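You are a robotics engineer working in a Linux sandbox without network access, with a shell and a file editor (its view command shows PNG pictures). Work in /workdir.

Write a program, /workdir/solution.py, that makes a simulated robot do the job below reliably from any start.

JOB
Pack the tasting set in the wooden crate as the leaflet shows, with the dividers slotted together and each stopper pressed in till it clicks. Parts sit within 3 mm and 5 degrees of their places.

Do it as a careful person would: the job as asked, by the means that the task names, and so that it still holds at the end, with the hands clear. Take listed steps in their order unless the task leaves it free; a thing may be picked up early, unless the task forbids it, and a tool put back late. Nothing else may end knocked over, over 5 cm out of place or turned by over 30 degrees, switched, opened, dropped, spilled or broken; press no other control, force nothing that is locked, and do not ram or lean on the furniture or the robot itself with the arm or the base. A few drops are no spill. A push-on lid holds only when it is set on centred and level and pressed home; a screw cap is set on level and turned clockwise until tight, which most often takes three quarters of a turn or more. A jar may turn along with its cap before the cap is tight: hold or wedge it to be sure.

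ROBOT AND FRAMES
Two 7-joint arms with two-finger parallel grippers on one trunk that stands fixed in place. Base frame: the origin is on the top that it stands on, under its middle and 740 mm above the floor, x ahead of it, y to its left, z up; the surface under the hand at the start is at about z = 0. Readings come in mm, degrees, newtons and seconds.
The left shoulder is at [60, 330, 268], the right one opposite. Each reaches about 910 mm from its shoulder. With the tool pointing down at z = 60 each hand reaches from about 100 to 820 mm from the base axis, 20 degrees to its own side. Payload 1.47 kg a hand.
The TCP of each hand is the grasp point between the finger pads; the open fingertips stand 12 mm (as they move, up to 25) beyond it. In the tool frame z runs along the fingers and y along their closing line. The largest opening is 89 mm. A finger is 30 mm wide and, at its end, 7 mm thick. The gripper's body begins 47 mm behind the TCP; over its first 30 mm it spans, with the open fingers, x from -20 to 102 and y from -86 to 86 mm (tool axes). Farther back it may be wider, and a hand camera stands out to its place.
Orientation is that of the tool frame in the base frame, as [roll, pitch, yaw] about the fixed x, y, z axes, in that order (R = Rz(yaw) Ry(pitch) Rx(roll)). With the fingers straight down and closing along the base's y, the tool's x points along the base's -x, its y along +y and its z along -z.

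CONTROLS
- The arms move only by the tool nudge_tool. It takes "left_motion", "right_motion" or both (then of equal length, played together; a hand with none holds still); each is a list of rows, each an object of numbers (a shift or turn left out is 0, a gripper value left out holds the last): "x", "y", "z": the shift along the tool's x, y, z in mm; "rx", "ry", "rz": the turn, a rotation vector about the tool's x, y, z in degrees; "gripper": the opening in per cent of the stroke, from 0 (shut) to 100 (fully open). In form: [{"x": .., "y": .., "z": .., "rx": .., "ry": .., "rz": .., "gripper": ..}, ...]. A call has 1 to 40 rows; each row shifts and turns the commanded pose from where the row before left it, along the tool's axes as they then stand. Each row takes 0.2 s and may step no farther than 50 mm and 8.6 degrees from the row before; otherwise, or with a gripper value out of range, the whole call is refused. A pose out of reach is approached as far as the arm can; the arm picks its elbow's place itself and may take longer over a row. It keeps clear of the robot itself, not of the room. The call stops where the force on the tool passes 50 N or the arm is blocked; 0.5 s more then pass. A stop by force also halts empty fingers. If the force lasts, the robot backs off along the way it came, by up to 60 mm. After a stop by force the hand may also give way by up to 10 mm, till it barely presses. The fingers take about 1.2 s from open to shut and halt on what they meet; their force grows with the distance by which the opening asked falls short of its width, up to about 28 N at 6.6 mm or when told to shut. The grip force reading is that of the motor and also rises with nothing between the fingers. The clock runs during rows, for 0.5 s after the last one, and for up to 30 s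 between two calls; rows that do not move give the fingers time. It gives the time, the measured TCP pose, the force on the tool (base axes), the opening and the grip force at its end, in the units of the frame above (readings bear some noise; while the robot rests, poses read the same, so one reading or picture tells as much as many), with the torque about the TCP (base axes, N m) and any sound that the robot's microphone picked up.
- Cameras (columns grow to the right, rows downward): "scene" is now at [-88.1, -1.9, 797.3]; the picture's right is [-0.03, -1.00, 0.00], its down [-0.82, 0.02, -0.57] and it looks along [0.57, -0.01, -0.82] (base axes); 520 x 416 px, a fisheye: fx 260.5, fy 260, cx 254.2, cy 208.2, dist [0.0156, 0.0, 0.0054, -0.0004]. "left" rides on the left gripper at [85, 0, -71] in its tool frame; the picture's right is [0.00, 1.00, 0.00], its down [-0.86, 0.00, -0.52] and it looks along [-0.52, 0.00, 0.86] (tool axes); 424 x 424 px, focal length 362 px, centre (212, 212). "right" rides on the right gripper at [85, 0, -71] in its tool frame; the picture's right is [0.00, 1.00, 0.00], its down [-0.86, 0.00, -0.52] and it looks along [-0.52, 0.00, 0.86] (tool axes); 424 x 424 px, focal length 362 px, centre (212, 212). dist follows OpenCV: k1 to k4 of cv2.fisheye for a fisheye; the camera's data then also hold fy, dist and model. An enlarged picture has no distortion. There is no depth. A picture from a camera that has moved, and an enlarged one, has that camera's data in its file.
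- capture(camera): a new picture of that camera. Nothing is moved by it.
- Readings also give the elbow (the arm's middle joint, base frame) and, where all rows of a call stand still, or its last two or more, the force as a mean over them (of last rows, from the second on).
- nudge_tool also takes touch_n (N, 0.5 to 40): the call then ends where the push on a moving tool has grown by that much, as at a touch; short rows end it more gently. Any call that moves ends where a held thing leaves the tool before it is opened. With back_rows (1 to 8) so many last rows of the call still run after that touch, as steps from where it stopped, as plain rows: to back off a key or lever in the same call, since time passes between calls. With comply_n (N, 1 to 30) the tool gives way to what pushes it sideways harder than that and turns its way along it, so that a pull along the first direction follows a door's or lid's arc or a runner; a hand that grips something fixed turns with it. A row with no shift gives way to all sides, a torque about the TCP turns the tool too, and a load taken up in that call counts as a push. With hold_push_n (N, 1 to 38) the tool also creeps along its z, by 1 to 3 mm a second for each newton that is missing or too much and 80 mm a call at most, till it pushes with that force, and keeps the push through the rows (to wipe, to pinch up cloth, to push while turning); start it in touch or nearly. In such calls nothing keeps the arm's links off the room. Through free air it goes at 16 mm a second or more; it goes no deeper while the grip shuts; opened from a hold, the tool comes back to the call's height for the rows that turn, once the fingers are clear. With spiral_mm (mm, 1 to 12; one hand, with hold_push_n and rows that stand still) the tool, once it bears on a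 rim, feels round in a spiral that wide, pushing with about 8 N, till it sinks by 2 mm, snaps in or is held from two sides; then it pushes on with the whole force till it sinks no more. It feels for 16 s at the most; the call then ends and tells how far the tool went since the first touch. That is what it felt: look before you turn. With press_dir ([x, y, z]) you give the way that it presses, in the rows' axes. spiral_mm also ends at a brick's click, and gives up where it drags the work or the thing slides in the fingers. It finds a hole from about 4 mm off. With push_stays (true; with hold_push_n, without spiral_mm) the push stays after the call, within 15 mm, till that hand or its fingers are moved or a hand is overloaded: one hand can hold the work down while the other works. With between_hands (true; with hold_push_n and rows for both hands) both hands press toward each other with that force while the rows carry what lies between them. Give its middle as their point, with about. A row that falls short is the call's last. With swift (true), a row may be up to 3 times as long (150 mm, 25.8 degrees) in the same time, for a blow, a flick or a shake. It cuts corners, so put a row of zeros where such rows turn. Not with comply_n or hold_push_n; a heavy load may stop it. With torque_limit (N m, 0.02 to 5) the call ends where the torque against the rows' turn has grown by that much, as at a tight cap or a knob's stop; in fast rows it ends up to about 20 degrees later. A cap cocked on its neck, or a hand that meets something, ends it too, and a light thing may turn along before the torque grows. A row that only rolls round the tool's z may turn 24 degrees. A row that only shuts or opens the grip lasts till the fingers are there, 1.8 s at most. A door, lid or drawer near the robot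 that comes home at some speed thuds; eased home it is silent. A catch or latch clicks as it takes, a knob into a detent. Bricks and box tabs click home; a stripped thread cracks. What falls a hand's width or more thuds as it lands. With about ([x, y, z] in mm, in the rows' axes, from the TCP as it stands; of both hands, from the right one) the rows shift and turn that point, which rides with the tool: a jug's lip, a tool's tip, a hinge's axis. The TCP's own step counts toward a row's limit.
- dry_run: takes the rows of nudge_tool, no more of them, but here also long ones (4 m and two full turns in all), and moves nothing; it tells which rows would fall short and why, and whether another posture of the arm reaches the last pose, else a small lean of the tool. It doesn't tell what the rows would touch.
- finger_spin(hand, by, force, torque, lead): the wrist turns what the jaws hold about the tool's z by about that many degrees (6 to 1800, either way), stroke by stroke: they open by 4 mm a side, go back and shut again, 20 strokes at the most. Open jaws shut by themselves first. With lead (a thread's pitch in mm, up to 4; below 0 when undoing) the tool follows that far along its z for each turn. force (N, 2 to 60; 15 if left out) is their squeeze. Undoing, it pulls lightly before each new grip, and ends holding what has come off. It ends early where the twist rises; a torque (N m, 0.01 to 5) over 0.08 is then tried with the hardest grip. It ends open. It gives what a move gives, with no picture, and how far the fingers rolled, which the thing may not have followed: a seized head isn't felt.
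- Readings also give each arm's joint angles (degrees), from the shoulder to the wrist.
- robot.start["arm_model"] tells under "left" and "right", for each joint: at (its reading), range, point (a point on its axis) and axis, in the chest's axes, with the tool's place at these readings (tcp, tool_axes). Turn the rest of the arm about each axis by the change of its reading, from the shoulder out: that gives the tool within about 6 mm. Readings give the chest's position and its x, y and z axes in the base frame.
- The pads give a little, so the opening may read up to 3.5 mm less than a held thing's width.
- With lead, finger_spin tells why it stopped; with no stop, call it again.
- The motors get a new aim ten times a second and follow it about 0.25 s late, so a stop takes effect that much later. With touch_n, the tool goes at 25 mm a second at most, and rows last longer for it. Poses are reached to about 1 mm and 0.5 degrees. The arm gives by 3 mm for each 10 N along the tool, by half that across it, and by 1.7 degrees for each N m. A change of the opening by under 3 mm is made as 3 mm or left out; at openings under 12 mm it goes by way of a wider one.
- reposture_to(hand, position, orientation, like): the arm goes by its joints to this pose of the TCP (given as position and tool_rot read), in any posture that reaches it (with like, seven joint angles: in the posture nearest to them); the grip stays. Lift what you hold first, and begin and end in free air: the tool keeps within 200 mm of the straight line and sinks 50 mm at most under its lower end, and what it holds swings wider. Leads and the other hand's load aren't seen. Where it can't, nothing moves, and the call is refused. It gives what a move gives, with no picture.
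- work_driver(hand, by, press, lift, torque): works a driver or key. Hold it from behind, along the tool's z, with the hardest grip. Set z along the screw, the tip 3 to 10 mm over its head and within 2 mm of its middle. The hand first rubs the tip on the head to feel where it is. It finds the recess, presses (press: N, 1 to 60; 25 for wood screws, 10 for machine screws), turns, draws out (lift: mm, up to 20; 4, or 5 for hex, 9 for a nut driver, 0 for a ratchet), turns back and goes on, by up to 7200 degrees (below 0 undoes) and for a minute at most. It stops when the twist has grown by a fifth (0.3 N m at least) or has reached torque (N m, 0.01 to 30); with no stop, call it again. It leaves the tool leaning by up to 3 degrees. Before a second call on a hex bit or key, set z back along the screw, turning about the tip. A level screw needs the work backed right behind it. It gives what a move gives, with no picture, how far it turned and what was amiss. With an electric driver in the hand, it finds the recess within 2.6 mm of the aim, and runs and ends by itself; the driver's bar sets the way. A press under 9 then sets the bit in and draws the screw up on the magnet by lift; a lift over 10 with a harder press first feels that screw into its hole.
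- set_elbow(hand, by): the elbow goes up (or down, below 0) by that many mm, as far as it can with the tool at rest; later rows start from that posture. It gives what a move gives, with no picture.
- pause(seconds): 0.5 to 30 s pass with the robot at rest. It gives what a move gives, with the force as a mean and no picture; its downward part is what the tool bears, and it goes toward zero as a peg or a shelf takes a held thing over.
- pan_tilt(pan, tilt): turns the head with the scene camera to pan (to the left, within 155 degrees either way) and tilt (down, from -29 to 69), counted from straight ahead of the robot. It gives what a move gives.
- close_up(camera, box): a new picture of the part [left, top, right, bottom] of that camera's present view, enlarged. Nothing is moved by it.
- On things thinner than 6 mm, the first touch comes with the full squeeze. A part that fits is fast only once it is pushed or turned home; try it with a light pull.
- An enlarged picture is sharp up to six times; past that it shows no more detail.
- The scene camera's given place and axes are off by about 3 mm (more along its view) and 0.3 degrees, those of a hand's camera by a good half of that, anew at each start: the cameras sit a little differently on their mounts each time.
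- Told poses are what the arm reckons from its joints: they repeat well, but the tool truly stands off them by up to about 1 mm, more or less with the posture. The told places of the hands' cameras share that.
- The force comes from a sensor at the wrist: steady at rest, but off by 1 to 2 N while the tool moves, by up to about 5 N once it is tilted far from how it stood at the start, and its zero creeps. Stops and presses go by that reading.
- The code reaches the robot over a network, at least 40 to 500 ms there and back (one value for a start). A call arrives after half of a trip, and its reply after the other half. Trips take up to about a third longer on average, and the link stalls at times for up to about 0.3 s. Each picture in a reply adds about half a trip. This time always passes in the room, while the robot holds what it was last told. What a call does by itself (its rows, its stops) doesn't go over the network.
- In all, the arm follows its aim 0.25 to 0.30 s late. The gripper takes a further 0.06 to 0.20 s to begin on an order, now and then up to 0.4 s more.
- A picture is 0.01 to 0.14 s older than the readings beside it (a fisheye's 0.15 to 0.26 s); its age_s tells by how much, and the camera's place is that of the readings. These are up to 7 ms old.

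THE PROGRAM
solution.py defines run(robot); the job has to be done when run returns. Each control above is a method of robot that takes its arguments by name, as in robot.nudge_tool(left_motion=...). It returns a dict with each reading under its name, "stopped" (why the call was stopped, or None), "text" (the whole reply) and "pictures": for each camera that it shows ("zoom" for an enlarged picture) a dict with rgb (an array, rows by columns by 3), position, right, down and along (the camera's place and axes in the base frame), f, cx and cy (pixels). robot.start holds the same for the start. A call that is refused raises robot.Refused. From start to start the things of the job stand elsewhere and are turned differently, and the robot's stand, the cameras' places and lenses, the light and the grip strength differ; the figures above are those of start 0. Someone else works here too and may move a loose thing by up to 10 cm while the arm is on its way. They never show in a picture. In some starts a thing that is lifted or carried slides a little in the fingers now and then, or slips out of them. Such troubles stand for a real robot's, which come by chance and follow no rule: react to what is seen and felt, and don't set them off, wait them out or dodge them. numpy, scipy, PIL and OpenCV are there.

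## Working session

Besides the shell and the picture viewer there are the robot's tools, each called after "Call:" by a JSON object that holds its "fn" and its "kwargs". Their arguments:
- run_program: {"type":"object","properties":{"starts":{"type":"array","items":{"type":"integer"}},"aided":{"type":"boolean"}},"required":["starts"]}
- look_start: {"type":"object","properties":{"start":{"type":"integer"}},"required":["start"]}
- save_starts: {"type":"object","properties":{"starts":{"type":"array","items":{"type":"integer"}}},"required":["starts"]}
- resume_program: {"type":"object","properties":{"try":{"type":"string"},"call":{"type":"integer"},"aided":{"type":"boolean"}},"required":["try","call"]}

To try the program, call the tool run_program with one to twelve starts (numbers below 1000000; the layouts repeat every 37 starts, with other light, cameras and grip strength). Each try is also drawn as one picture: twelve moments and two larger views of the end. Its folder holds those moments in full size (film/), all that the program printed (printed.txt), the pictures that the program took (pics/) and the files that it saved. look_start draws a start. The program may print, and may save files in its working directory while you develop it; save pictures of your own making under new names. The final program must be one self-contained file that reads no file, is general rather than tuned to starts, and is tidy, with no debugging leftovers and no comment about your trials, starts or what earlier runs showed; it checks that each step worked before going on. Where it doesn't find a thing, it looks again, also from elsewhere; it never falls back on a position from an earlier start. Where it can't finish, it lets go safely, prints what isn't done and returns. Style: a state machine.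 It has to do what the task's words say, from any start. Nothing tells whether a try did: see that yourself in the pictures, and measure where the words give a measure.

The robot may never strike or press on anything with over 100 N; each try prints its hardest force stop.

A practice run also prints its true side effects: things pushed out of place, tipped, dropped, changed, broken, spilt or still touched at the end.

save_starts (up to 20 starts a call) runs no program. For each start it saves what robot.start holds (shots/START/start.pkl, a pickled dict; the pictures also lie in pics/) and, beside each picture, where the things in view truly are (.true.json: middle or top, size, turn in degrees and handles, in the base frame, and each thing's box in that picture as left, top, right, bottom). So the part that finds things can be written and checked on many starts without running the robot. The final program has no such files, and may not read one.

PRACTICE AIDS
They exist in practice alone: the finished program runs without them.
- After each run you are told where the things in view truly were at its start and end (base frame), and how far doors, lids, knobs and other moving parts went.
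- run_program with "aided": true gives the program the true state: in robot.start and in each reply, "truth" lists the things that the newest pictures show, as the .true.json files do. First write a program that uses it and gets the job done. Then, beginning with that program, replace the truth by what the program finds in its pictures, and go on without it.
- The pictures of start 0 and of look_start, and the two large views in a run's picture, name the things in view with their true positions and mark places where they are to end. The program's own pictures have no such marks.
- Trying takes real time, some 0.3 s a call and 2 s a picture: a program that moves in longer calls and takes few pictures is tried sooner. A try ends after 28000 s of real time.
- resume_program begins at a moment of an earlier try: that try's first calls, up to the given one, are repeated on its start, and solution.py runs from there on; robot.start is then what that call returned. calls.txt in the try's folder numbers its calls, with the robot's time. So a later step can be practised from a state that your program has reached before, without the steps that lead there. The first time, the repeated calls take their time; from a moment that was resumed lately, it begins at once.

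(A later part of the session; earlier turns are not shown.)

```bash
cd /workdir && cat src/j_job.py
```

```text
# ---------------------------------------------------------------- the job

def camera_pose(x, y, z, yaw, dip):
    """The tool pose with the hand's camera at this place, looking that way (in degrees)."""
    R = tool_down(rad(yaw), rad(dip) - CAMERA_DIP)
    return Pose(np.array([x, y, z]) - R @ CAMERA_AT, R)


PARKED = {"left": Pose(np.array([-130.0, 750, 330]), tool_down(rad(30))),
          "right": Pose(np.array([150.0, -760, 350]), tool_down(rad(-150)))}
HEAD_POSES = [(-3, 62), (-15, 55), (12, 68)]
TOURS = [[camera_pose(*row) for row in rows] for rows in (
    [(220, -600, 430, 90, 65), (620, -330, 430, 180, 68), (540, -20, 430, 180, 72), (330, 130, 430, 180, 68),
     (330, -130, 430, 180, 68), (400, -420, 430, 180, 72)],
    [(480, -560, 430, 120, 66), (330, -330, 430, -10, 64), (330, -20, 430, -20, 62), (260, 230, 430, -90, 62),
     (200, -120, 430, -110, 64)])]
SWING_HEIGHT = 290.0    # the arm changes its posture no lower than this
CRATE_FIT = 0.25        # the score of a crate that is really there
CENTRED = 2.0           # a solid farther than this from its place is set in again
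MOST_TROUBLES, MOST_TRIES, MOST_STATES = 20, 7, 900


class Job:
    """The state machine. Each state is a method that gives the next one."""

    def __init__(self, robot):
        self.robot, self.world, self.arms = robot, World(), Arms(robot)
        self.eyes, self.planner = Eyes(robot, self.arms), Planner(self.world, self.arms)
        self.hand = None        # the one at work; the other is parked
        self.plan = None
        self.place = None       # where in the crate the plan leads, if it does
        self.grasp = None       # how a thing is held, if one is
        self.exit = None        # the pose to back off to, while the fingers are among things
        self.views = []         # of the whole table, from the last survey
        self.tries = Counter()
        self.troubles = 0
        self.reviewed = False

    def run(self):
        state = self.begin
        for _ in range(MOST_STATES):
            try:
                state = state()
            except (Trouble, self.robot.Refused) as trouble:
                print(f"Trouble in state {state.__name__}: {trouble}")
                self.troubles += 1
                state = self.recover if self.troubles < MOST_TROUBLES else None
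            if state is None:
                break
        self.finish()

    # ------------------------------------------------------------ moving

    def try_travel(self, pose, q=None, gap=None, floor=None):
        """Go to a pose, over all that is on the table; tells whether there was a way."""
        hand, arms = self.hand, self.arms
        load = hand_balls(max(arms.gap(hand), gap or 0))
        if self.grasp:
            load = np.vstack([load, balls(self.grasp.thing.skin()[::2], 1.0)])
        if q is None:
            q = posture(hand, pose.p, pose.R)[0]
        if is_flipped(q) and not is_flipped(arms.joints(hand)):
            high = pose.at_height(SWING_HEIGHT)
            q_high = posture(hand, high.p, high.R)[0]
            if is_flipped(q_high) or not self.try_travel(high, q_high, gap):
                return False
            arms.reposture(hand, follow(hand, q, high.p, high.R)[0])
        for attempt in range(2):
            path = self.planner.route(hand, pose, q, load, floor or self.world.skyline())
            hindrance = arms.hindrance(hand, path) if path else "no route"
            if not hindrance:
                arms.move(hand, path, 35.0 if self.grasp else 45.0, gap=gap)
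                arms.raise_elbow(hand, q)
                arms.reach(hand, pose)
                arms.rest()
                return True
            if attempt or is_flipped(q) or "no clear posture" in hindrance:
                return False
            high = arms.tool(hand).at_height(max(arms.tool(hand).p[2], SWING_HEIGHT))
            if not arms.hindrance(hand, [high]):
                arms.move(hand, [high])
                arms.reposture(hand, posture(hand, high.p, high.R)[0])

    def travel(self, pose, q=None, gap=None, floor=None):
        if not self.try_travel(pose, q, gap, floor):
            raise Trouble("no way leads there")

    def park(self, floor=None):
        q = posture(self.hand, PARKED[self.hand].p, PARKED[self.hand].R)[0]
        self.travel(PARKED[self.hand], q, STROKE, floor)
        if np.abs(self.arms.joints(self.hand) - q).max() > rad(20):
            self.arms.reposture(self.hand, q)

    def use(self, hand):
        if self.hand not in (None, hand):
            self.park()
        self.hand = hand

    def approach(self, station, gap=None):
        """Go to a station's backed-off pose; tells whether the arm got there and can go on in."""
        if (self.try_travel(station.above, station.q, gap)
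                and not self.arms.hindrance(self.hand, [station.pose, station.pose.shifted(-8 * Z)])):
            return True
        self.planner.failed[self.hand].append(station.pose)
        return False

    def is_at(self, pose):
        tool = self.arms.tool(self.hand)
        return dist(tool.p, pose.p) < 14 and tool.angle_to(pose) < rad(18)

    def go_in(self, station, pose, touch=5.0):
        """Go from a station's backed-off pose to a pose on its way; tells whether something was felt before."""
        hand, arms = self.hand, self.arms
        arms.reach(hand, station.above)
        self.exit = station.above
        return arms.move(hand, [pose], 10.0, touch) or arms.reach(hand, pose, touch)

    def lower(self, station, sink, touch=4.0):
        """Go down till something is felt, about sink below a station; gives how far above that it was."""
        hand, arms = self.hand, self.arms
        seat, unloaded = station.pose.shifted(-sink * Z), arms.push(hand)
        if self.go_in(station, station.pose.shifted(4 * Z), touch) or arms.move(hand, [seat.shifted(-4 * Z)], 2.0, touch):
            arms.rest()
            height = arms.tool(hand).p[2] - seat.p[2]
            arms.shift(hand, [max(arms.push(hand) - unloaded - 1, 0) / GIVE * Z])
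            return height
        return arms.tool(hand).p[2] - seat.p[2]

    def back_off(self):
        if self.exit is not None:
            self.arms.move(self.hand, [self.exit], 18.0)
            self.arms.reach(self.hand, self.exit)
            self.arms.rest()
            self.exit = None

    def let_go(self):
        grasp, self.grasp = self.grasp, None
        self.arms.grip(self.hand, grasp.opening - 2)
        self.back_off()

    # ------------------------------------------------------------ looking

    def shots_from(self, poses):
        shots = [self.eyes.shoot(self.hand) for pose in poses if self.try_travel(pose, gap=STROKE)]
        if not shots:
            raise Trouble("the camera can't be brought there")
        return shots

    def views_around(self, point, half, count):
        """Close views of a point from different sides, one after the other."""
        tried, taken = [], []
        while len(taken) < count and (pose := self.planner.viewpoint(self.hand, point, tried, taken)):
            tried.append(pose)
            if self.try_travel(pose, gap=STROKE):
                taken.append(pose)
                yield self.eyes.look(self.hand, point, half)

    def close_views(self, solid):
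        return list(self.views_around(solid.p, 4 * solid.shape.half, 3))

    def identify(self, views, sure, region=TABLE):
        """Find the solids that are still to be packed, beyond those that are sure."""
        world = self.world
        for view in views:
            view.hide(world.leaflet.out([x * X + up * LEAFLET_UP for x in (-200, 200) for up in (15, LEAFLET_LENGTH)]))
        finder = Finder(views, world.ground, region)
        for solid in world.contents() + sure:
            finder.explain(solid)
        world.loose = list(sure)
        for colour in (*reversed(COLOURS), "brown"):
            while shapes := [shape for shape, tint in world.unseen() if tint == colour]:
                solid = finder.next(shapes, colour)
                if solid is None:
                    break
                finder.explain(solid)
                world.loose.append(solid)

    def check_free(self, view, point, but=None):
        """Make sure that no unknown glass or bottle stands near a point."""
        finder = Finder([view], self.world.ground, (point[:2] - 90, point[:2] + 90))
        for solid in self.world.loose + self.world.contents() + [but] * (but is not None):
            finder.explain(solid, 6.0)
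        for colour in COLOURS:
            stranger = finder.next([GLASS, BOTTLE], colour)
            if stranger and stranger.fit > GOOD_FIT and showing(view, stranger)[0] > 0.6:
                raise Trouble(f"a {stranger} has been put near by")

    def find_again(self, thing):
        """Fit a thing anew, from the hand that is about to take it."""
        view = self.eyes.look(self.hand)
        if isinstance(thing, Divider):
            seen, value = fit_divider([view, self.eyes.look("scene", thing.p, 170)], thing)
            if value < DIVIDER_FIT:
                raise Trouble(f"the {thing} is no longer there")
            return seen
        views = [self.eyes.look(self.hand, thing.p, 40)] if thing.shape is STOPPER else [view]
        seen, value = track(views, thing, self.world.ground)
        if value < SEEN_FIT:
            raise Trouble(f"the {thing} is no longer there")
        self.check_free(view, thing.p, seen)
        return seen

    def sight_grasp(self, view):
        """Fit the held solid, which may have slid or turned between the pads."""
        tool, thing = self.arms.tool(self.hand), self.grasp.thing
        if abs(self.arms.gap(self.hand) - self.grasp.width) > 5:
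            raise Trouble(f"the {thing} is no longer held as it was")
        if isinstance(thing, Solid):
            solid = thing.moved(tool)
            views = [self.eyes.look(self.hand, solid.p, 28)] if solid.shape is STOPPER else [view]
            x, y, z = tool.R.T
            fits = [fit_solid(views, solid, [1.5 * wide * x, 0.5 * y, 1.5 * wide * z], [rad(1) * x, rad(3) * wide * y], sizes)
                    for wide, sizes in ((1, (2.0, 0.7)), (4, (4.0, 2.0, 0.7)))]
            solid, value = max(fits, key=lambda fit: fit[1] + 0.05 * (fit is fits[0]))
            if value > SEEN_FIT:
                self.grasp = replace(self.grasp, thing=solid.moved(tool.inverse()))

    def crate_views(self, views):
        """The views, without what lies over the crate."""
        things = self.world.contents() + ([self.grasp.thing.moved(self.arms.tool(self.hand))] if self.grasp else [])
        views = [copy(view) for view in views]
        for view in views:
            view.free = view.free.copy()
            for thing in things:
                skin = thing.skin()
                view.hide(skin[skin[:, 2] > RIM - 5])
        return views

    def sight_crate(self, view):
        """Fit the crate anew; tells whether it was still about where it had been."""
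        world, edges = self.world, grid_edges(self.world.seated)
        near, scene = self.crate_views([view, self.eyes.look("scene", world.crate.p, 250)])
        crate, value = fit_crate([scene], world.crate, edges=edges)
        if value < CRATE_FIT or dist(crate.p, world.crate.p) > 4:
            crate, value = find_crate([scene])
            if value < CRATE_FIT:
                raise Trouble("the crate can't be seen")
        if dist(crate.p, world.crate.p) < 6 and near.sees(crate.out(edges[:, :3])).mean() > 0.2:
            trust = 0.25 if self.grasp and isinstance(self.grasp.thing, Divider) else 1.0      # it hides much
            crate = crate.towards(fit_crate([near], crate, (3, 1.5, 0.8), edges)[0], trust)
        moved, world.crate = dist(crate.p, world.crate.p), crate
        return moved < 6

    def sight_packed(self, views, place):
        """Fit a solid that stands in the crate."""
        solid, value = fit_solid(views, self.world.packed[place].moved(self.world.crate), 2 * np.eye(3)[:2], [], floor=RIM)
        if value < SEEN_FIT:
            raise Trouble(f"the {solid} doesn't stand in its cell")
        self.world.packed[place] = solid.moved(self.world.crate.inverse())

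    def is_centred(self, place):
        return dist(self.world.packed[place].p, place.p) < CENTRED or self.tries["centre", place] >= 2

    # ------------------------------------------------------------ states: taking stock

    def begin(self):
        for self.hand in SIDE:
            self.park(275.0)
        self.hand = None
        return self.survey

    def survey(self):
        """Find the crate and what stands around it with the scene camera."""
        world, eyes = self.world, self.eyes
        self.use(None)
        for pan, tilt in HEAD_POSES:
            eyes.turn_head(pan, tilt)
            scene = eyes.calibrate([eyes.shoot("scene", np.array([320.0, y, 0]), 350) for y in (230, -240)])
            (world.crate, crate_fit), (world.mat, mat_fit) = find_crate(scene), find_mat(scene)
            if crate_fit > CRATE_FIT and mat_fit > 0.1:
                break
        else:
            raise Trouble("the crate can't be found")
        world.leaflet = find_leaflet(scene, world.mat)[0]
        self.use("right")
        views = eyes.calibrate(self.shots_from(TOURS[0]))
        world.mat = fit_mat(views, world.mat)[0]
        world.crate = fit_crate(self.crate_views(views), world.crate, (5, 2.5, 0.8), grid_edges(world.seated))[0]
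        if eyes.correction is None:
            eyes.correction = register(scene, world.crate, world.mat)
            for view in scene:
                view.pose = eyes.correction @ view.pose
        self.views = views + scene
        world.leaflet, world.stand = find_leaflet(self.views, world.mat)[0], find_stand(self.views, world.mat)[0]
        cloth = find_cloth(self.views)
        world.cloth = cKDTree(cloth) if len(cloth) else None
        return self.take_stock

    def take_stock(self):
        """Find the bottles, stoppers and glasses; look closer at doubtful ones, and from elsewhere for missing ones."""
        world, views, inspected = self.world, self.views, []
        known = [solid for solid in world.loose if solid.fit > GOOD_FIT]
        fits = [track(views, solid, world.ground) for solid in known]
        sure = [seen for solid, (seen, value) in zip(known, fits) if value > GOOD_FIT and dist(seen.p, solid.p) < 2]
        self.identify(views, sure)
        if world.unseen():
            views += [self.eyes.develop(shot) for shot in self.shots_from(TOURS[1])]
            self.identify(views, sure)
        for _ in range(2):
            doubtful = [solid for solid in world.loose if solid not in sure and (solid.shape is STOPPER or solid.fit < GOOD_FIT)
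                        and all(dist(solid.p, other.p) > 20 for other in inspected)]
            if doubtful:
                for solid in sorted(doubtful, key=lambda solid: solid.p[1]):
                    views += self.close_views(solid)
                inspected += doubtful
                self.identify(views, [solid for solid in world.loose if solid not in doubtful])
        for solid in list(world.loose):
            for place in world.places_for(solid):
                if solid.tilt < rad(10) and dist(world.crate.into(solid.p), place.p) < 10:
                    world.loose.remove(solid)
                    world.packed[place] = replace(place, p=np.append(world.crate.into(solid.p)[:2], place.p[2]))
        self.reviewed = False
        return self.find_rack if len(world.seated) < len(DIVIDER_SEATS) else self.choose

    def find_rack(self):
        world = self.world
        self.use("left")
        lengths = [seat.length for seat in DIVIDER_SEATS[len(world.seated):]]
        x, y, _ = world.mat.out([-265, 0, 0])
        views = [self.eyes.look("scene", np.array([x, y, 30]), 220)]
        views += self.eyes.calibrate(self.shots_from([camera_pose(x, y - 125, 275, 90, 62), camera_pose(x - 110, y, 300, 10, 66)]))
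        world.racked = find_dividers(views, world.mat, lengths)
        if world.racked:
            world.rack = Pose(world.mat.out([-265, 0, MAT_TOP]), world.mat.R)
        if len(world.racked) < len(lengths):
            self.place = DIVIDER_SEATS[len(world.seated)]      # one may have slipped into its seat
            return self.tamp_divider
        return self.choose

    # ------------------------------------------------------------ states: choosing

    def goal(self, place, thing):
        """Where the held thing is brought for a place, and how far it then still goes down."""
        crate = self.world.crate
        if isinstance(thing, Divider):
            return replace(place, pose=crate @ place.pose.shifted(28 * Z)), 28.0
        sink = 5.0 if thing.shape is STOPPER else 1.0
        goal = (stopper_on(self.world.packed[place]) if thing.shape is STOPPER else place).moved(crate)
        return replace(goal, p=goal.p + sink * Z), sink

    def choose(self):
        """Plan the leaflet's next step."""
        world = self.world
        if len(world.seated) < len(DIVIDER_SEATS):
            seat = DIVIDER_SEATS[len(world.seated)]
            return self.plan_for([(divider, seat) for divider in world.racked if divider.length == seat.length], ["left"])
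        for self.place in BOTTLE_PLACES:
            if self.place in world.corked - world.pressed and self.tries["press", self.place] < MOST_TRIES:
                return self.press_stopper
        for shape in (BOTTLE, STOPPER, GLASS):
            options = [(solid, places[0]) for solid in world.loose if solid.shape is shape for places in [world.places_for(solid)]
                       if places and self.tries["take", places[0], shape] < MOST_TRIES]
            if options:
                options.sort(key=lambda option: (option[0].tilt > rad(10), dist(option[0].p, world.crate.p)))
                return self.plan_for(options, ["right", "left"])
        return None if self.reviewed else self.review

    def plan_for(self, options, hands):
        """Take the first of these things that can be brought to its place, or nearer to it; else clear the way to one."""
        for thing, place in options:
            stages = [(0, [self.goal(place, thing)[0]])]
            plan = self.planner.best_plan(hands, thing, stages + self.planner.resting_goals(thing))
            if plan:
                self.plan, self.place = plan, place if plan.put.target is stages[0][1][0] else None
                self.tries["take", place, getattr(thing, "shape", None)] += 1
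                return self.take
        for thing, _ in options:
            for other in sorted(self.world.loose, key=lambda other: dist(other.p, thing.p))[1:4]:
                plan = dist(other.p, thing.p) < 170 and self.planner.best_plan(hands, other, self.planner.resting_goals(other, thing))
                if plan and self.tries["clear", thing] < 3:
                    self.plan, self.place = plan, None
                    self.tries["clear", thing] += 1
                    return self.take
        for thing, place in options:
            self.tries["take", place, getattr(thing, "shape", None)] += 3
        raise Trouble("nothing of this step can be reached")

    # ------------------------------------------------------------ states: moving a thing

    def take(self):
        plan, arms, world = self.plan, self.arms, self.world
        self.use(plan.hand)
        if not self.approach(plan.pick, plan.grasp.opening):
            return self.choose
        things = world.racked if isinstance(plan.pick.target, Divider) else world.loose
        index = things.index(plan.pick.target)
        things[index] = thing = self.find_again(plan.pick.target)
        pick = plan.pick = self.planner.station(self.hand, [thing], plan.grasp, thing, 0.0, slanted=True)
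        if pick is None:
            return self.choose
        if not self.is_at(pick.above):
            return self.take
        del things[index]
        if self.go_in(pick, pick.pose):
            arms.shift(self.hand, [6 * pick.way])
            if dist(arms.tool(self.hand).p, pick.pose.p) > 4:
                self.planner.failed[self.hand].append(pick.pose)
                raise Trouble(f"the fingers met something on their way to the {thing}")
        arms.grip(self.hand, 0)
        if abs(arms.gap(self.hand) - plan.grasp.width + 0.7) > 2.5:
            arms.grip(self.hand, plan.grasp.opening)
            self.planner.failed[self.hand].append(pick.pose)
            raise Trouble(f"the fingers didn't get hold of the {thing}")
        self.grasp = replace(plan.grasp, width=arms.gap(self.hand))
        self.back_off()
        self.sight_grasp(self.eyes.look(self.hand))
        return self.carry

    def put_station(self):
        goal = self.goal(self.place, self.grasp.thing)[0] if self.place else self.plan.put.target
        station = self.planner.station(self.hand, [goal], self.grasp, None, 0.0)
        if station is None:
            raise Trouble(f"the {self.grasp.thing} can't be put there as it is held")
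        return station

    def carry(self):
        """Bring the held thing over its goal, and make sure of both."""
        thing = self.grasp.thing
        put = self.put_station()
        if not self.approach(put):
            return self.carry
        view = self.eyes.look(self.hand)
        self.sight_grasp(view)
        if self.place is None:
            self.check_free(view, put.target.p, self.grasp.thing.moved(self.arms.tool(self.hand)))
        elif not self.sight_crate(view):
            return self.carry
        elif self.place in self.world.packed:
            self.sight_packed([view], self.place)
        self.plan.put = self.put_station()
        if not self.is_at(self.plan.put.above):
            return self.carry
        if self.place is None:
            return self.set_down
        return self.seat_divider if isinstance(thing, Divider) else self.seat_stopper if thing.shape is STOPPER else self.seat_solid

    def seat(self, tolerance, touch):
        """Lower the held thing into its place and let go; if it lands too high, lift it again."""
        if self.lower(self.plan.put, self.goal(self.place, self.grasp.thing)[1], touch) < tolerance:
            self.let_go()
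            return True
        self.back_off()
        self.tries["seat", self.place] += 1
        if self.tries["seat", self.place] % 3 == 0:
            raise Trouble(f"the {self.grasp.thing} doesn't go in")
        return False

    def seat_divider(self):
        return self.tamp_divider if self.seat(20, 8.0) else self.carry

    def seat_solid(self):
        if not self.seat(6, 3.0):
            return self.carry
        world, view = self.world, self.eyes.look(self.hand)
        world.packed[self.place], self.reviewed = self.place, False
        self.sight_crate(view)
        self.sight_packed([view], self.place)
        return self.choose if self.is_centred(self.place) else self.set_again

    def seat_stopper(self):
        if not self.seat(8.5, 4.0):
            return self.carry
        self.world.corked.add(self.place)
        return self.choose

    def set_down(self):
        """Leave the held thing on the table, to take it anew."""
        world, put = self.world, self.plan.put
        thing = put.target
        if isinstance(thing, Divider):
            self.lower(put, 0.0)
            self.let_go()
            return self.survey
        drop = thing.lowest - world.ground(thing.p[None])[0]
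        if self.lower(put, drop) > drop + 6:
            self.back_off()
            raise Trouble(f"the {thing} lands on something")
        self.let_go()
        thing = replace(thing, p=thing.p - drop * Z)
        if thing.tilt < rad(10):
            world.loose.append(thing)
            return self.choose
        count = len(world.loose)
        self.identify(self.close_views(thing), world.loose, (thing.p[:2] - 100, thing.p[:2] + 100))
        if len(world.loose) == count:
            raise Trouble(f"the {thing} has rolled away")
        return self.choose

    def set_again(self):
        """Take a solid that stands off the middle of its cell, to set it in once more."""
        self.tries["centre", self.place] += 1
        solid = self.world.packed.pop(self.place).moved(self.world.crate)
        self.world.loose.append(solid)
        self.plan = self.planner.best_plan(["right", "left"], solid, [(0, [self.goal(self.place, solid)[0]])])
        return self.take if self.plan else self.survey

    # ------------------------------------------------------------ states: pressing

    def feel_top(self, top, touch):
        """Come down on a point with shut fingers; gives how far above it they were stopped."""
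        station = self.planner.press_station(self.hand, top)
        if station is None:
            raise Trouble("the fingers can't be brought there")
        if not self.is_at(station.above):
            self.travel(station.above, station.q)
        self.arms.grip(self.hand, 0)
        return self.lower(station, 0.0, touch)

    def tamp_divider(self):
        """Press a divider home, and feel that its top is level with the rim."""
        top = self.world.crate.out(self.place.pose.out(DIVIDER_HEIGHT * Z))
        height = self.feel_top(top, 9.0)
        self.back_off()
        if abs(height) > 2.5:
            raise Trouble(f"the {self.place} isn't in its seat")
        self.world.seated.append(self.place)
        return self.choose

    def press_stopper(self):
        """Press in small steps till it clicks, while keeping the fingers from dragging the bottle."""
        world, arms = self.world, self.arms
        self.tries["press", self.place] += 1
        self.use(self.hand or "right")
        stopper = stopper_on(world.packed[self.place].moved(world.crate))
        station = self.planner.press_station(self.hand, stopper.along(STOPPER.half))
        self.travel(station.above, station.q, 40.0)
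        self.sight_crate(self.eyes.look(self.hand))
        stopper = stopper_on(world.packed[self.place].moved(world.crate))
        stopper, value = fit_solid([self.eyes.look(self.hand, stopper.p, 40)], stopper, 2 * np.eye(3)[:2], [])
        if value < SEEN_FIT:
            world.corked.remove(self.place)
            raise Trouble("the stopper isn't on its bottle")
        unloaded = arms.push(self.hand)
        height = self.feel_top(stopper.along(STOPPER.half), 3.0)
        aim, shifts, clicked = arms.tool(self.hand).p, [], False
        while not clicked and arms.push(self.hand) - unloaded < 36 and len(shifts) < 16 and height > -3:
            drift = (arms.tool(self.hand).p - aim) * [1, 1, 0]
            shifts.append(-2.5 * Z - (0.7 * drift - 0.5 * (shifts[-1] * [1, 1, 0] if shifts else 0)).clip(-1.5, 1.5))
            arms.shift(self.hand, shifts[-1:])
            clicked = "snap" in arms.readings["text"] or "click" in arms.readings["text"]
        arms.shift(self.hand, [-shift for shift in reversed(shifts)])
        self.back_off()
        if clicked:
            world.pressed.add(self.place)
        self.reviewed = False
        return self.choose

    # ------------------------------------------------------------ states: ending and recovering

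    def review(self):
        """Look the crate over from several sides."""
        world = self.world
        self.use("right")
        views = []
        for view in self.views_around(world.crate.p + CRATE_HEIGHT * Z, 160, 3):
            self.sight_crate(view)
            view.pose = world.crate.inverse() @ view.pose
            views.append(view)
        for view in views:
            view.pose = world.crate @ view.pose
        for self.place in list(world.packed):
            self.sight_packed(views, self.place)
        for self.place in world.packed:
            if not self.is_centred(self.place):
                return self.set_again
        self.reviewed = True
        self.tries["review"] += 1
        return self.survey if world.unseen() and self.tries["review"] < 3 else None

    def recover(self):
        """Get the fingers out, put down what they still hold, and look at everything anew."""
        arms = self.arms
        arms.rest()
        if self.grasp and arms.gap(self.hand) < 0.5 * self.grasp.width:
            self.grasp = None
        self.back_off()
        if self.grasp is None:
            return self.survey
        self.place = None
        self.plan.put = self.planner.refuge(self.hand, self.grasp, self.plan.pick)
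        self.travel(self.plan.put.above, self.plan.put.q)
        return self.set_down

    def finish(self):
        world = self.world
        try:
            if self.grasp:
                self.travel(self.plan.pick.above, self.plan.pick.q)
                self.lower(self.plan.pick, 0.0)
                self.let_go()
            self.back_off()
            self.use(None)
        except (Trouble, self.robot.Refused) as trouble:
            print(f"The hand could not be cleared: {trouble}")
        undone = ([f"{seat} not seated" for seat in DIVIDER_SEATS if seat not in world.seated]
                  + [f"{place} not packed" for place in BOTTLE_PLACES + GLASS_PLACES if place not in world.packed]
                  + [f"{place} not centred" for place, solid in world.packed.items() if dist(solid.p, place.p) > 3]
                  + [f"stopper of the {place} not clicked in" for place in BOTTLE_PLACES if place not in world.pressed])
        print("Not done: " + ", ".join(undone) if undone else "The tasting set is packed.")


def run(robot):
    Job(robot).run()
```

```bash
cd /workdir && cat src/a_geometry.py src/b_view.py src/c_robot.py
```

```text
"""Packs the tasting set in the wooden crate, as the leaflet shows.

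The program is a state machine (class Job, at the end). Things are found by fitting their
known shapes to the pictures, every grasp is planned against a model of the table, and each
step is checked by sight and by feel before the next one begins.
Lengths are in mm, in the robot's base frame; angles are in radians unless said otherwise.
"""
import math
from collections import Counter
from copy import copy
from dataclasses import dataclass, replace

import cv2
import numpy as np
from scipy.spatial import cKDTree
from scipy.spatial.transform import Rotation

# ---------------------------------------------------------------- geometry

X, Y, Z = np.eye(3)
rad = math.radians


def unit(v):
    return v / np.maximum(np.linalg.norm(v, axis=-1, keepdims=True), 1e-9)


def dot(a, b):
    return (a * b).sum(-1)


def dist(a, b=0.0):
    return float(np.linalg.norm(np.subtract(a, b)))


def wrap(angle):
    return (angle + math.pi) % (2 * math.pi) - math.pi


def turn(rotvec):
    """Rotation matrices of rotation vectors (..., 3)."""
    v = np.asarray(rotvec, float)
    return Rotation.from_rotvec(v.reshape(-1, 3)).as_matrix().reshape(v.shape[:-1] + (3, 3))


def rotvec(matrix):
    m = np.asarray(matrix)
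    return Rotation.from_matrix(m.reshape(-1, 3, 3)).as_rotvec().reshape(m.shape[:-1])


def about_z(angle):
    return turn(np.multiply.outer(angle, Z))


def heading(angle):
    return np.stack([np.cos(angle), np.sin(angle), np.zeros_like(angle)], -1)


def between(a, b):
    """The least rotation that takes direction a to direction b."""
    axis = np.cross(a, b)
    return turn(unit(axis) * math.atan2(dist(axis), a @ b))


@dataclass
class Pose:
    p: np.ndarray
    R: np.ndarray

    def __matmul__(self, other):
        return Pose(self.p + self.R @ other.p, self.R @ other.R)

    def inverse(self):
        return Pose(-self.R.T @ self.p, self.R.T)

    def out(self, points):
        """Points of this frame, in the frame around it."""
        return np.asarray(points, float) @ self.R.T + self.p

    def into(self, points):
        return (np.asarray(points, float) - self.p) @ self.R

    def shifted(self, shift):
        return Pose(self.p + shift, self.R)

    def at_height(self, z):
        return self.shifted((z - self.p[2]) * Z)

    def towards(self, other, part):
        return Pose(self.p + part * (other.p - self.p), self.R @ turn(part * rotvec(self.R.T @ other.R)))

    def angle_to(self, other):
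        return dist(rotvec(self.R.T @ other.R))

    @property
    def yaw(self):
        return math.atan2(self.R[1, 0], self.R[0, 0])


def flat_pose(x, y, z, yaw):
    return Pose(np.array([x, y, z], float), about_z(yaw))


def box_distance(points, half):
    """How far points lie outside a box around the origin; inside it, below zero."""
    outside = np.abs(points) - half
    return np.linalg.norm(outside.clip(0), axis=-1) + outside.max(-1).clip(None, 0)


def maximise(score, start, spread, rounds=8, size=80):
    """Cross-entropy search; score takes a batch of parameter rows. Gives the best row and its score."""
    rng = np.random.default_rng(0)
    best, mean = np.array(start, float), np.array(start, float)
    spread = np.array(spread, float)
    cover, top = np.eye(len(spread)), -np.inf
    for _ in range(rounds):
        steps = rng.standard_normal((size, len(spread))) @ np.linalg.cholesky(cover).T
        rows = np.vstack([best, mean, mean + steps * spread])
        values = score(rows)
        order = np.argsort(-values)
        best, top = rows[order[0]], values[order[0]]
        elite = rows[order[:max(8, size // 6)]]
        steps = (elite - mean) / np.maximum(spread, 1e-9)
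        cover = 0.25 * cover + 0.75 * steps.T @ steps / len(elite) + 1e-9 * np.eye(len(spread))
        mean = elite.mean(0)
    return best, float(top)


# ---------------------------------------------------------------- pictures

WOOD_HUE = np.array([0.22, -0.38])      # log(R/G) and log(B/G) of the table top in white light
COLOURS = ("orange", "green", "blue")   # the crate's rows, from the front
TINTS = {"orange": (-0.15, 1.0, 0.0), "green": (-0.15, -0.9, -0.3), "blue": (-0.15, -0.5, 0.7), "brown": (-0.5, 0.6, 0.3)}


def ramp(value, low, high):
    return np.clip((value - low) / (high - low), 0, 1)


def log_colour(rgb, blur):
    """Channels: brightness, log(R/G), log(B/G)."""
    L = np.log(cv2.GaussianBlur(rgb.astype(np.float32), (0, 0), blur) + 6)
    return np.dstack([L.mean(2), L[..., 0] - L[..., 1], L[..., 2] - L[..., 1]])


def colour_cast(rgb):
    """How far the table's colour in a picture is from its colour in white light."""
    hue = log_colour(rgb, 2.0)[..., 1:].reshape(-1, 2)
    centre = WOOD_HUE
    for reach in (0.22, 0.15, 0.1, 0.1):
        near = np.linalg.norm(hue - centre, axis=1) < reach
        if near.sum() > 500:
            centre = np.median(hue[near], axis=0)
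    return centre - WOOD_HUE


class View:
    """A picture with its camera; maps of it are worked out when they are first needed."""

    def __init__(self, picture, cast=(0.0, 0.0)):
        self.rgb, self.cast, self.maps = picture["rgb"], np.float32(cast), {}
        self.pose = Pose(np.array(picture["position"], float),
                         np.column_stack([picture["right"], picture["down"], picture["along"]]))
        self.f, self.centre = picture["f"], np.array([picture["cx"], picture["cy"]], float)
        self.fisheye = picture["dist"] if picture.get("model") == "fisheye" else None
        self.free = np.ones(self.rgb.shape[:2], np.float32)    # 0 where the robot hides the view

    def project(self, points):
        q = self.pose.into(points)
        if self.fisheye is None:
            return self.centre + self.f * q[..., :2] / np.maximum(q[..., 2:], 1.0)
        r = np.linalg.norm(q[..., :2], axis=-1, keepdims=True)
        angle = np.arctan2(r, q[..., 2:])
        angle = angle * (1 + sum(k * angle ** (2 * i + 2) for i, k in enumerate(self.fisheye)))
        return self.centre + self.f * angle * q[..., :2] / np.maximum(r, 1e-9)

    def on_level(self, pixels, z):
        """Where the rays of these pixels meet the height z."""
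        q = (np.asarray(pixels, float) - self.centre) / self.f
        ray = np.concatenate([q, np.ones_like(q[..., :1])], -1) @ self.pose.R.T
        return self.pose.p + ray * (z - self.pose.p[2]) / np.minimum(ray[..., 2:], -1e-3)

    def pixel_size(self, point):
        return max(self.pose.into(point)[2], 1.0) / self.f

    @staticmethod
    def read(image, pixels, border=cv2.BORDER_CONSTANT):
        """The image's values at pixels (..., 2), interpolated."""
        flat = np.float32(pixels).reshape(-1, 2) - 0.5
        padded = np.pad(flat, ((0, -len(flat) % 1024), (0, 0))).reshape(-1, 1024, 2)
        values = cv2.remap(image, padded, None, cv2.INTER_LINEAR, borderMode=border)
        return values.reshape((-1,) + image.shape[2:])[:len(flat)].reshape(pixels.shape[:-1] + image.shape[2:])

    def at(self, image, points):
        return self.read(image, self.project(points))

    def cached(self, key, make):
        if key not in self.maps:
            self.maps[key] = make()
        return self.maps[key]

    def colour(self, blur=0.8):
        return self.cached(("colour", blur), lambda: log_colour(self.rgb, blur) - np.float32([0, *self.cast]))

    def mask(self, name):
        """How much each pixel (0 to 1) looks like that material."""
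        def make():
            light, red, blue = cv2.split(self.colour())
            if name == "blue":
                return ramp(blue - 0.6 * red, 0.17, 0.37) * ramp(blue, 0.1, 0.2) * ramp(light, 3.0, 3.3)
            if name == "green":
                return ramp(np.minimum(-red - 0.6 * blue - 0.1, -2 * red + 0.05), 0.08, 0.3) * ramp(-blue, -0.05, 0.1)
            if name == "orange":
                return ramp(np.maximum(red + blue, red - 0.48), -0.08, 0.0) * ramp(red, 0.1, 0.2) * ramp(-blue, 0.05, 0.15)
            if name == "brown":
                around = cv2.resize(cv2.medianBlur(np.uint8(40 * light[::4, ::4]), 25), light.shape[::-1]) / np.float32(40)
                return (ramp(red + blue + 0.3 * np.clip(around - light - 0.2, 0, 0.7), -0.06, 0.01)
                        * ramp(red, 0.06, 0.13) * ramp(-red, -0.6, -0.5) * ramp(-blue, -0.05, 0.03))
            if name == "cork":
                speckle = cv2.GaussianBlur(np.abs(self.colour(0.5)[..., 0] - self.colour(1.6)[..., 0]), (0, 0), 1.5)
                return ramp(speckle - np.median(speckle), 0.005, 0.06)
            if name == "yellow":
                return ramp(-blue, 0.6, 0.75) * ramp(-red, -0.36, -0.28) * ramp(red, -0.02, 0.06)
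            return ramp(blue - red, -0.45, -0.28)    # grey
        return self.cached(name, make)

    def tint(self, name, blur):
        """A map that rises wherever that colour lies over any background."""
        return self.cached((name, blur), lambda: self.colour(blur) @ np.float32(TINTS[name]))

    def sees(self, points):
        return self.at(self.free, points)

    def hide(self, points):
        """Mark the convex hull of these points as hidden."""
        points = points[self.pose.into(points)[:, 2] > 15]
        if len(points) > 2:
            corners = np.clip(self.project(points), -3000, 3000).astype(np.int32)
            cv2.fillConvexPoly(self.free, cv2.convexHull(corners), 0.0)

    def steps(self, image, points, normals, reach):
        """The image's step, from outside to inside, across edges at points with outward normals."""
        here = self.project(points)
        across = reach * unit(self.project(points + 0.5 * normals) - here)
        step = (self.read(image, here - across, cv2.BORDER_REPLICATE)
                - self.read(image, here + across, cv2.BORDER_REPLICATE))
        seen = self.read(self.free, here)
        return step * (seen[..., None] if image.ndim == 3 else seen)


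def line(a, b, normal, spacing):
    """Rows of a point and its outward normal along an edge from a to b."""
    a, b = np.array(a, float), np.array(b, float)
    count = max(2, round(dist(a, b) / spacing))
    points = a + np.outer((np.arange(count) + 0.5) / count, b - a)
    return np.hstack([points, np.tile(np.array(normal, float), (count, 1))])


def mirrored(edges, axis):
    flip = np.ones(6)
    flip[[axis, axis + 3]] = -1
    return np.vstack([edges, edges * flip])


def placed(edges, p, R):
    """Edge points and normals for a batch of poses."""
    return edges[:, :3] @ R.swapaxes(-1, -2) + p[..., None, :], edges[:, 3:] @ R.swapaxes(-1, -2)


def soft(step, scale):
    """A step, levelled off so that a few strong edges don't outweigh the rest."""
    return step / (np.abs(step) + scale)


def strength(step, scale=0.25):
    """The levelled size of a colour step."""
    return soft(np.sqrt(step[..., 0] ** 2 + 4 * (step[..., 1] ** 2 + step[..., 2] ** 2)), scale)


# ---------------------------------------------------------------- the robot's own shape

SIDE = {"left": -1, "right": 1}
JOINT_LOW = np.radians([-175, -116, -175, -3, -175, -95, -175])
JOINT_HIGH = np.radians([175, 118, 175, 181, 175, 178, 175])
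STROKE = 88.8
CAMERA_AT = np.array([85.3, 0.0, -70.6])     # in the tool frame
CAMERA_DIP = rad(58.84)                      # below level, with the tool pointing down
FINGERS_DOWN = np.diag([-1.0, 1.0, -1.0])


def tool_down(yaw, lean=0.0):
    return about_z(yaw) @ turn(lean * Y) @ FINGERS_DOWN


def shoulder(hand):
    return np.array([60.0, -330.0 * SIDE[hand], 268.0])


def forward(hand, q):
    """TCP, tool axes, joint places and joint axes for joint angles (..., 7)."""
    links = [shoulder(hand), (0, 0, 0), (0, 0, 293), (52.5, 0, 0), (-77.5, 0, 342.5), (0, 0, 0), (-76, 0, 97)]
    R = np.broadcast_to(np.eye(3), q.shape[:-1] + (3, 3))
    p, places, axes = 0.0, [], []
    for i, link in enumerate(links):
        axis = Y if i % 2 else SIDE[hand] * Z
        p = p + R @ np.array(link, float)
        places.append(p)
        axes.append(R @ axis)
        R = R @ turn(q[..., i, None] * axis)
    return p + 149.8 * R[..., 2], R * [-1, -1, 1], np.stack(places, -2), np.stack(axes, -2)


def joint_margin(q):
    return np.minimum(q - JOINT_LOW, JOINT_HIGH - q).min(-1)


def follow(hand, q, p, R, steps=8):
    """The joints that a straight move to (p, R) ends in, kept off their limits, and how far it falls short."""
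    p0, R0, _, _ = forward(hand, q)
    swing = rotvec(R @ R0.swapaxes(-1, -2))
    for part in [*np.linspace(0, 1, steps + 1)[1:], 1, 1, 1]:
        tcp, tool, places, axes = forward(hand, q)
        error = np.concatenate([p0 + part * (p - p0) - tcp,
                                300 * rotvec(turn(part * swing) @ R0 @ tool.swapaxes(-1, -2))], -1)
        J = np.concatenate([np.cross(axes, tcp[..., None, :] - places), 300 * axes], -1)
        solver = J @ np.linalg.inv(J.swapaxes(-1, -2) @ J + 60 * np.eye(6))
        relief = np.clip(q, JOINT_LOW + rad(18), JOINT_HIGH - rad(18)) - q
        step = relief + (solver @ (error - (relief[..., None, :] @ J)[..., 0, :])[..., None])[..., 0]
        step *= np.minimum(1, 0.5 / np.abs(step).max(-1, keepdims=True).clip(1e-9))
        q = np.clip(q + step, JOINT_LOW + rad(2), JOINT_HIGH - rad(2))
    return q, np.linalg.norm(error, axis=-1)


def posture(hand, p, R, flipped=False):
    """An elbow-up posture for tool poses, and how far it falls short. With the wrist flipped, it reaches nearer in."""
    reach = p - 200 * R[..., 2] - shoulder(hand)
    azimuth = np.arctan2(reach[..., 1], reach[..., 0])
    yaw = np.arctan2(-R[..., 1, 0] - R[..., 0, 1], R[..., 1, 1] - R[..., 0, 0])
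    seed = np.radians([80, -25, -80, 140, 150, -45, 15] if flipped else [0, -25, 0, 125, 0, 80, 180])
    q = np.broadcast_to(seed, azimuth.shape + (7,)).copy()
    q[..., 0] += SIDE[hand] * azimuth
    q[..., 6] = wrap(q[..., 6] + SIDE[hand] * (azimuth - yaw)).clip(-rad(165), rad(165))
    return follow(hand, q, p, R, 10)


def is_flipped(q):
    return abs(q[4]) > rad(125)


def tip_reach(gap):
    """How far the fingertips stand beyond the TCP."""
    return math.sqrt(55 ** 2 - (35.5 - (STROKE - gap) / 2) ** 2) - 30.3


def box_points(xs, ys, zs, spacing):
    """Points on the faces of a box."""
    ticks = [np.linspace(a, b, max(2, math.ceil(abs(b - a) / spacing) + 1)) for a, b in (xs, ys, zs)]
    grid = np.stack(np.meshgrid(*ticks, indexing="ij"), -1)
    face = np.ones(grid.shape[:3], bool)
    face[1:-1, 1:-1, 1:-1] = False
    return grid[face]


def balls(points, radius=0.0):
    return np.column_stack([points, np.broadcast_to(radius, len(points))])


def finger_parts(gap):
    """The convex parts of one finger, each as balls (x, y, z, radius) in the tool frame."""
    y, tip = gap / 2, tip_reach(gap)
    elbow = [np.interp(gap, [0, 44, STROKE], v) for v in ([46, 64, 79], [-45, -53, -70])]
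    link = [(x, *yz) for yz in np.linspace((y + 11, tip - 46), elbow, 7) for x in (-4, 4)]
    return [balls(box_points((-15.5, 15.5), (y, y + 7), (tip - 43, tip), 8)),
            balls(box_points((-9, 9), (y + 7, y + 13.5), (tip - 43, tip - 10), 9)),
            balls(link, 7.5)]


def finger_balls(gap):
    finger = np.vstack(finger_parts(gap))
    return np.vstack([finger, finger * [1, -1, 1, 1]])


def hand_balls(gap):
    body = [(x * w, y, z, 10) for z, w in ((-57, 13), (-80, 17), (-105, 21), (-135, 24))
            for x in (-1, 1) for y in (-41, -20, 0, 20, 41)]
    back = [(-41, y, z, 11) for y in (-9, 9) for z in (-93, -112)]
    camera = [(96, 0, -84, 20), (75, 0, -101, 8), (55, 0, -114, 8)]
    wrist = [(0, 0, z, 44) for z in (-170, -205, -245)] + [(0, y, -172, 13) for y in (-48, 48)]
    return np.vstack([finger_balls(gap), body, back, camera, wrist])


def arm_balls(hand, q):
    """Balls along the forearm and wrist for postures (..., 7)."""
    places = forward(hand, q)[2]
    elbow, wrist, flange = places[..., 3, :], places[..., 4, :], places[..., 6, :]
    centres = np.stack([elbow + t * (wrist - elbow) for t in (0, 0.3, 0.55, 0.8, 1)] + [(wrist + flange) / 2], -2)
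    return centres, np.array([85, 80, 75, 70, 65, 50.0])


def hide_robot(view, joints, tools, gaps, own=None):
    """Mark what the arms, the fingers and the head's mast hide in a view."""
    around = unit(box_points((-1, 1), (-1, 1), (-1, 1), 1))

    def capsule(a, b, radius):
        for t in np.linspace(0, 1, 5)[:-1]:
            view.hide(np.vstack([a + (b - a) * s + radius * around for s in (t, t + 0.25)]))
    view.hide(box_points((-100, 82), (-32, 32), (85, 125), 200))
    view.hide(np.vstack([53 * heading(np.linspace(0, 6.3, 16)) + z * Z for z in (0, 60)]))
    capsule(np.array([-20.0, 0, 110]), np.array([-90.0, 0, 520]), 22)
    for hand in SIDE:
        places, axes = forward(hand, joints[hand])[2:]
        foot = shoulder(hand) * [1, 1, 0]
        view.hide(np.vstack([foot + r * heading(np.linspace(0, 6.3, 16)) + z * Z for r, z in ((66, 0), (56, 230))]))
        capsule(places[1] - 55 * axes[1], places[1] + 55 * axes[1], 68)
        capsule(places[1], places[3], 85)
        for part in finger_parts(gaps[hand]):
            for flip in (1, -1):
                hull = (part[:, None, :3] + (part[:, None, 3:] + 0.4) * around).reshape(-1, 3)
                view.hide(tools[hand].out(hull * [1, flip, 1]))
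        if hand != own:
            capsule(places[3], places[4], 80)
            capsule(places[4], tools[hand].out([0, 0, -95]), 62)
            capsule(tools[hand].out([30, 0, -125]), tools[hand].out([96, 0, -84]), 20)


def calibrate_mount(views):
    """The shift of a hand's camera, found from the outline of its open fingers. Views are in the tool frame."""
    y = STROKE / 2
    edges = mirrored(np.vstack([line((11, y + 0.7, 12), (-10, y + 0.7, 12), (0, -0.7, 0.7), 1.2),
                                line((-15, y + 0.2, 6), (-15, y + 0.25, -15), (-0.7, -0.7, 0), 1.2),
                                line((16, y + 6.7, 9), (16, y + 6.7, 2), Y, 0.6),
                                line((14.2, y + 3, 11.5), (14.2, y + 6, 11.5), Z, 0.2)]), 1)

    def score(shifts, blur):
        points, total = edges[:, :3] - shifts[:, None], 0
        for view in views:
            step = view.steps(view.colour(blur), points, edges[:, 3:], 1.3 * blur + 0.3)
            total = total + (strength(step, 0.4) - 0.5 * soft(step[..., 0], 0.4)).mean(1)
        return total / len(views)
    shift, _ = maximise(lambda s: score(s, 2.5), [0, 0, 0], [1.8] * 3, 7, 200)
    return maximise(lambda s: score(s, 0.8), shift, [0.4] * 3)
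```

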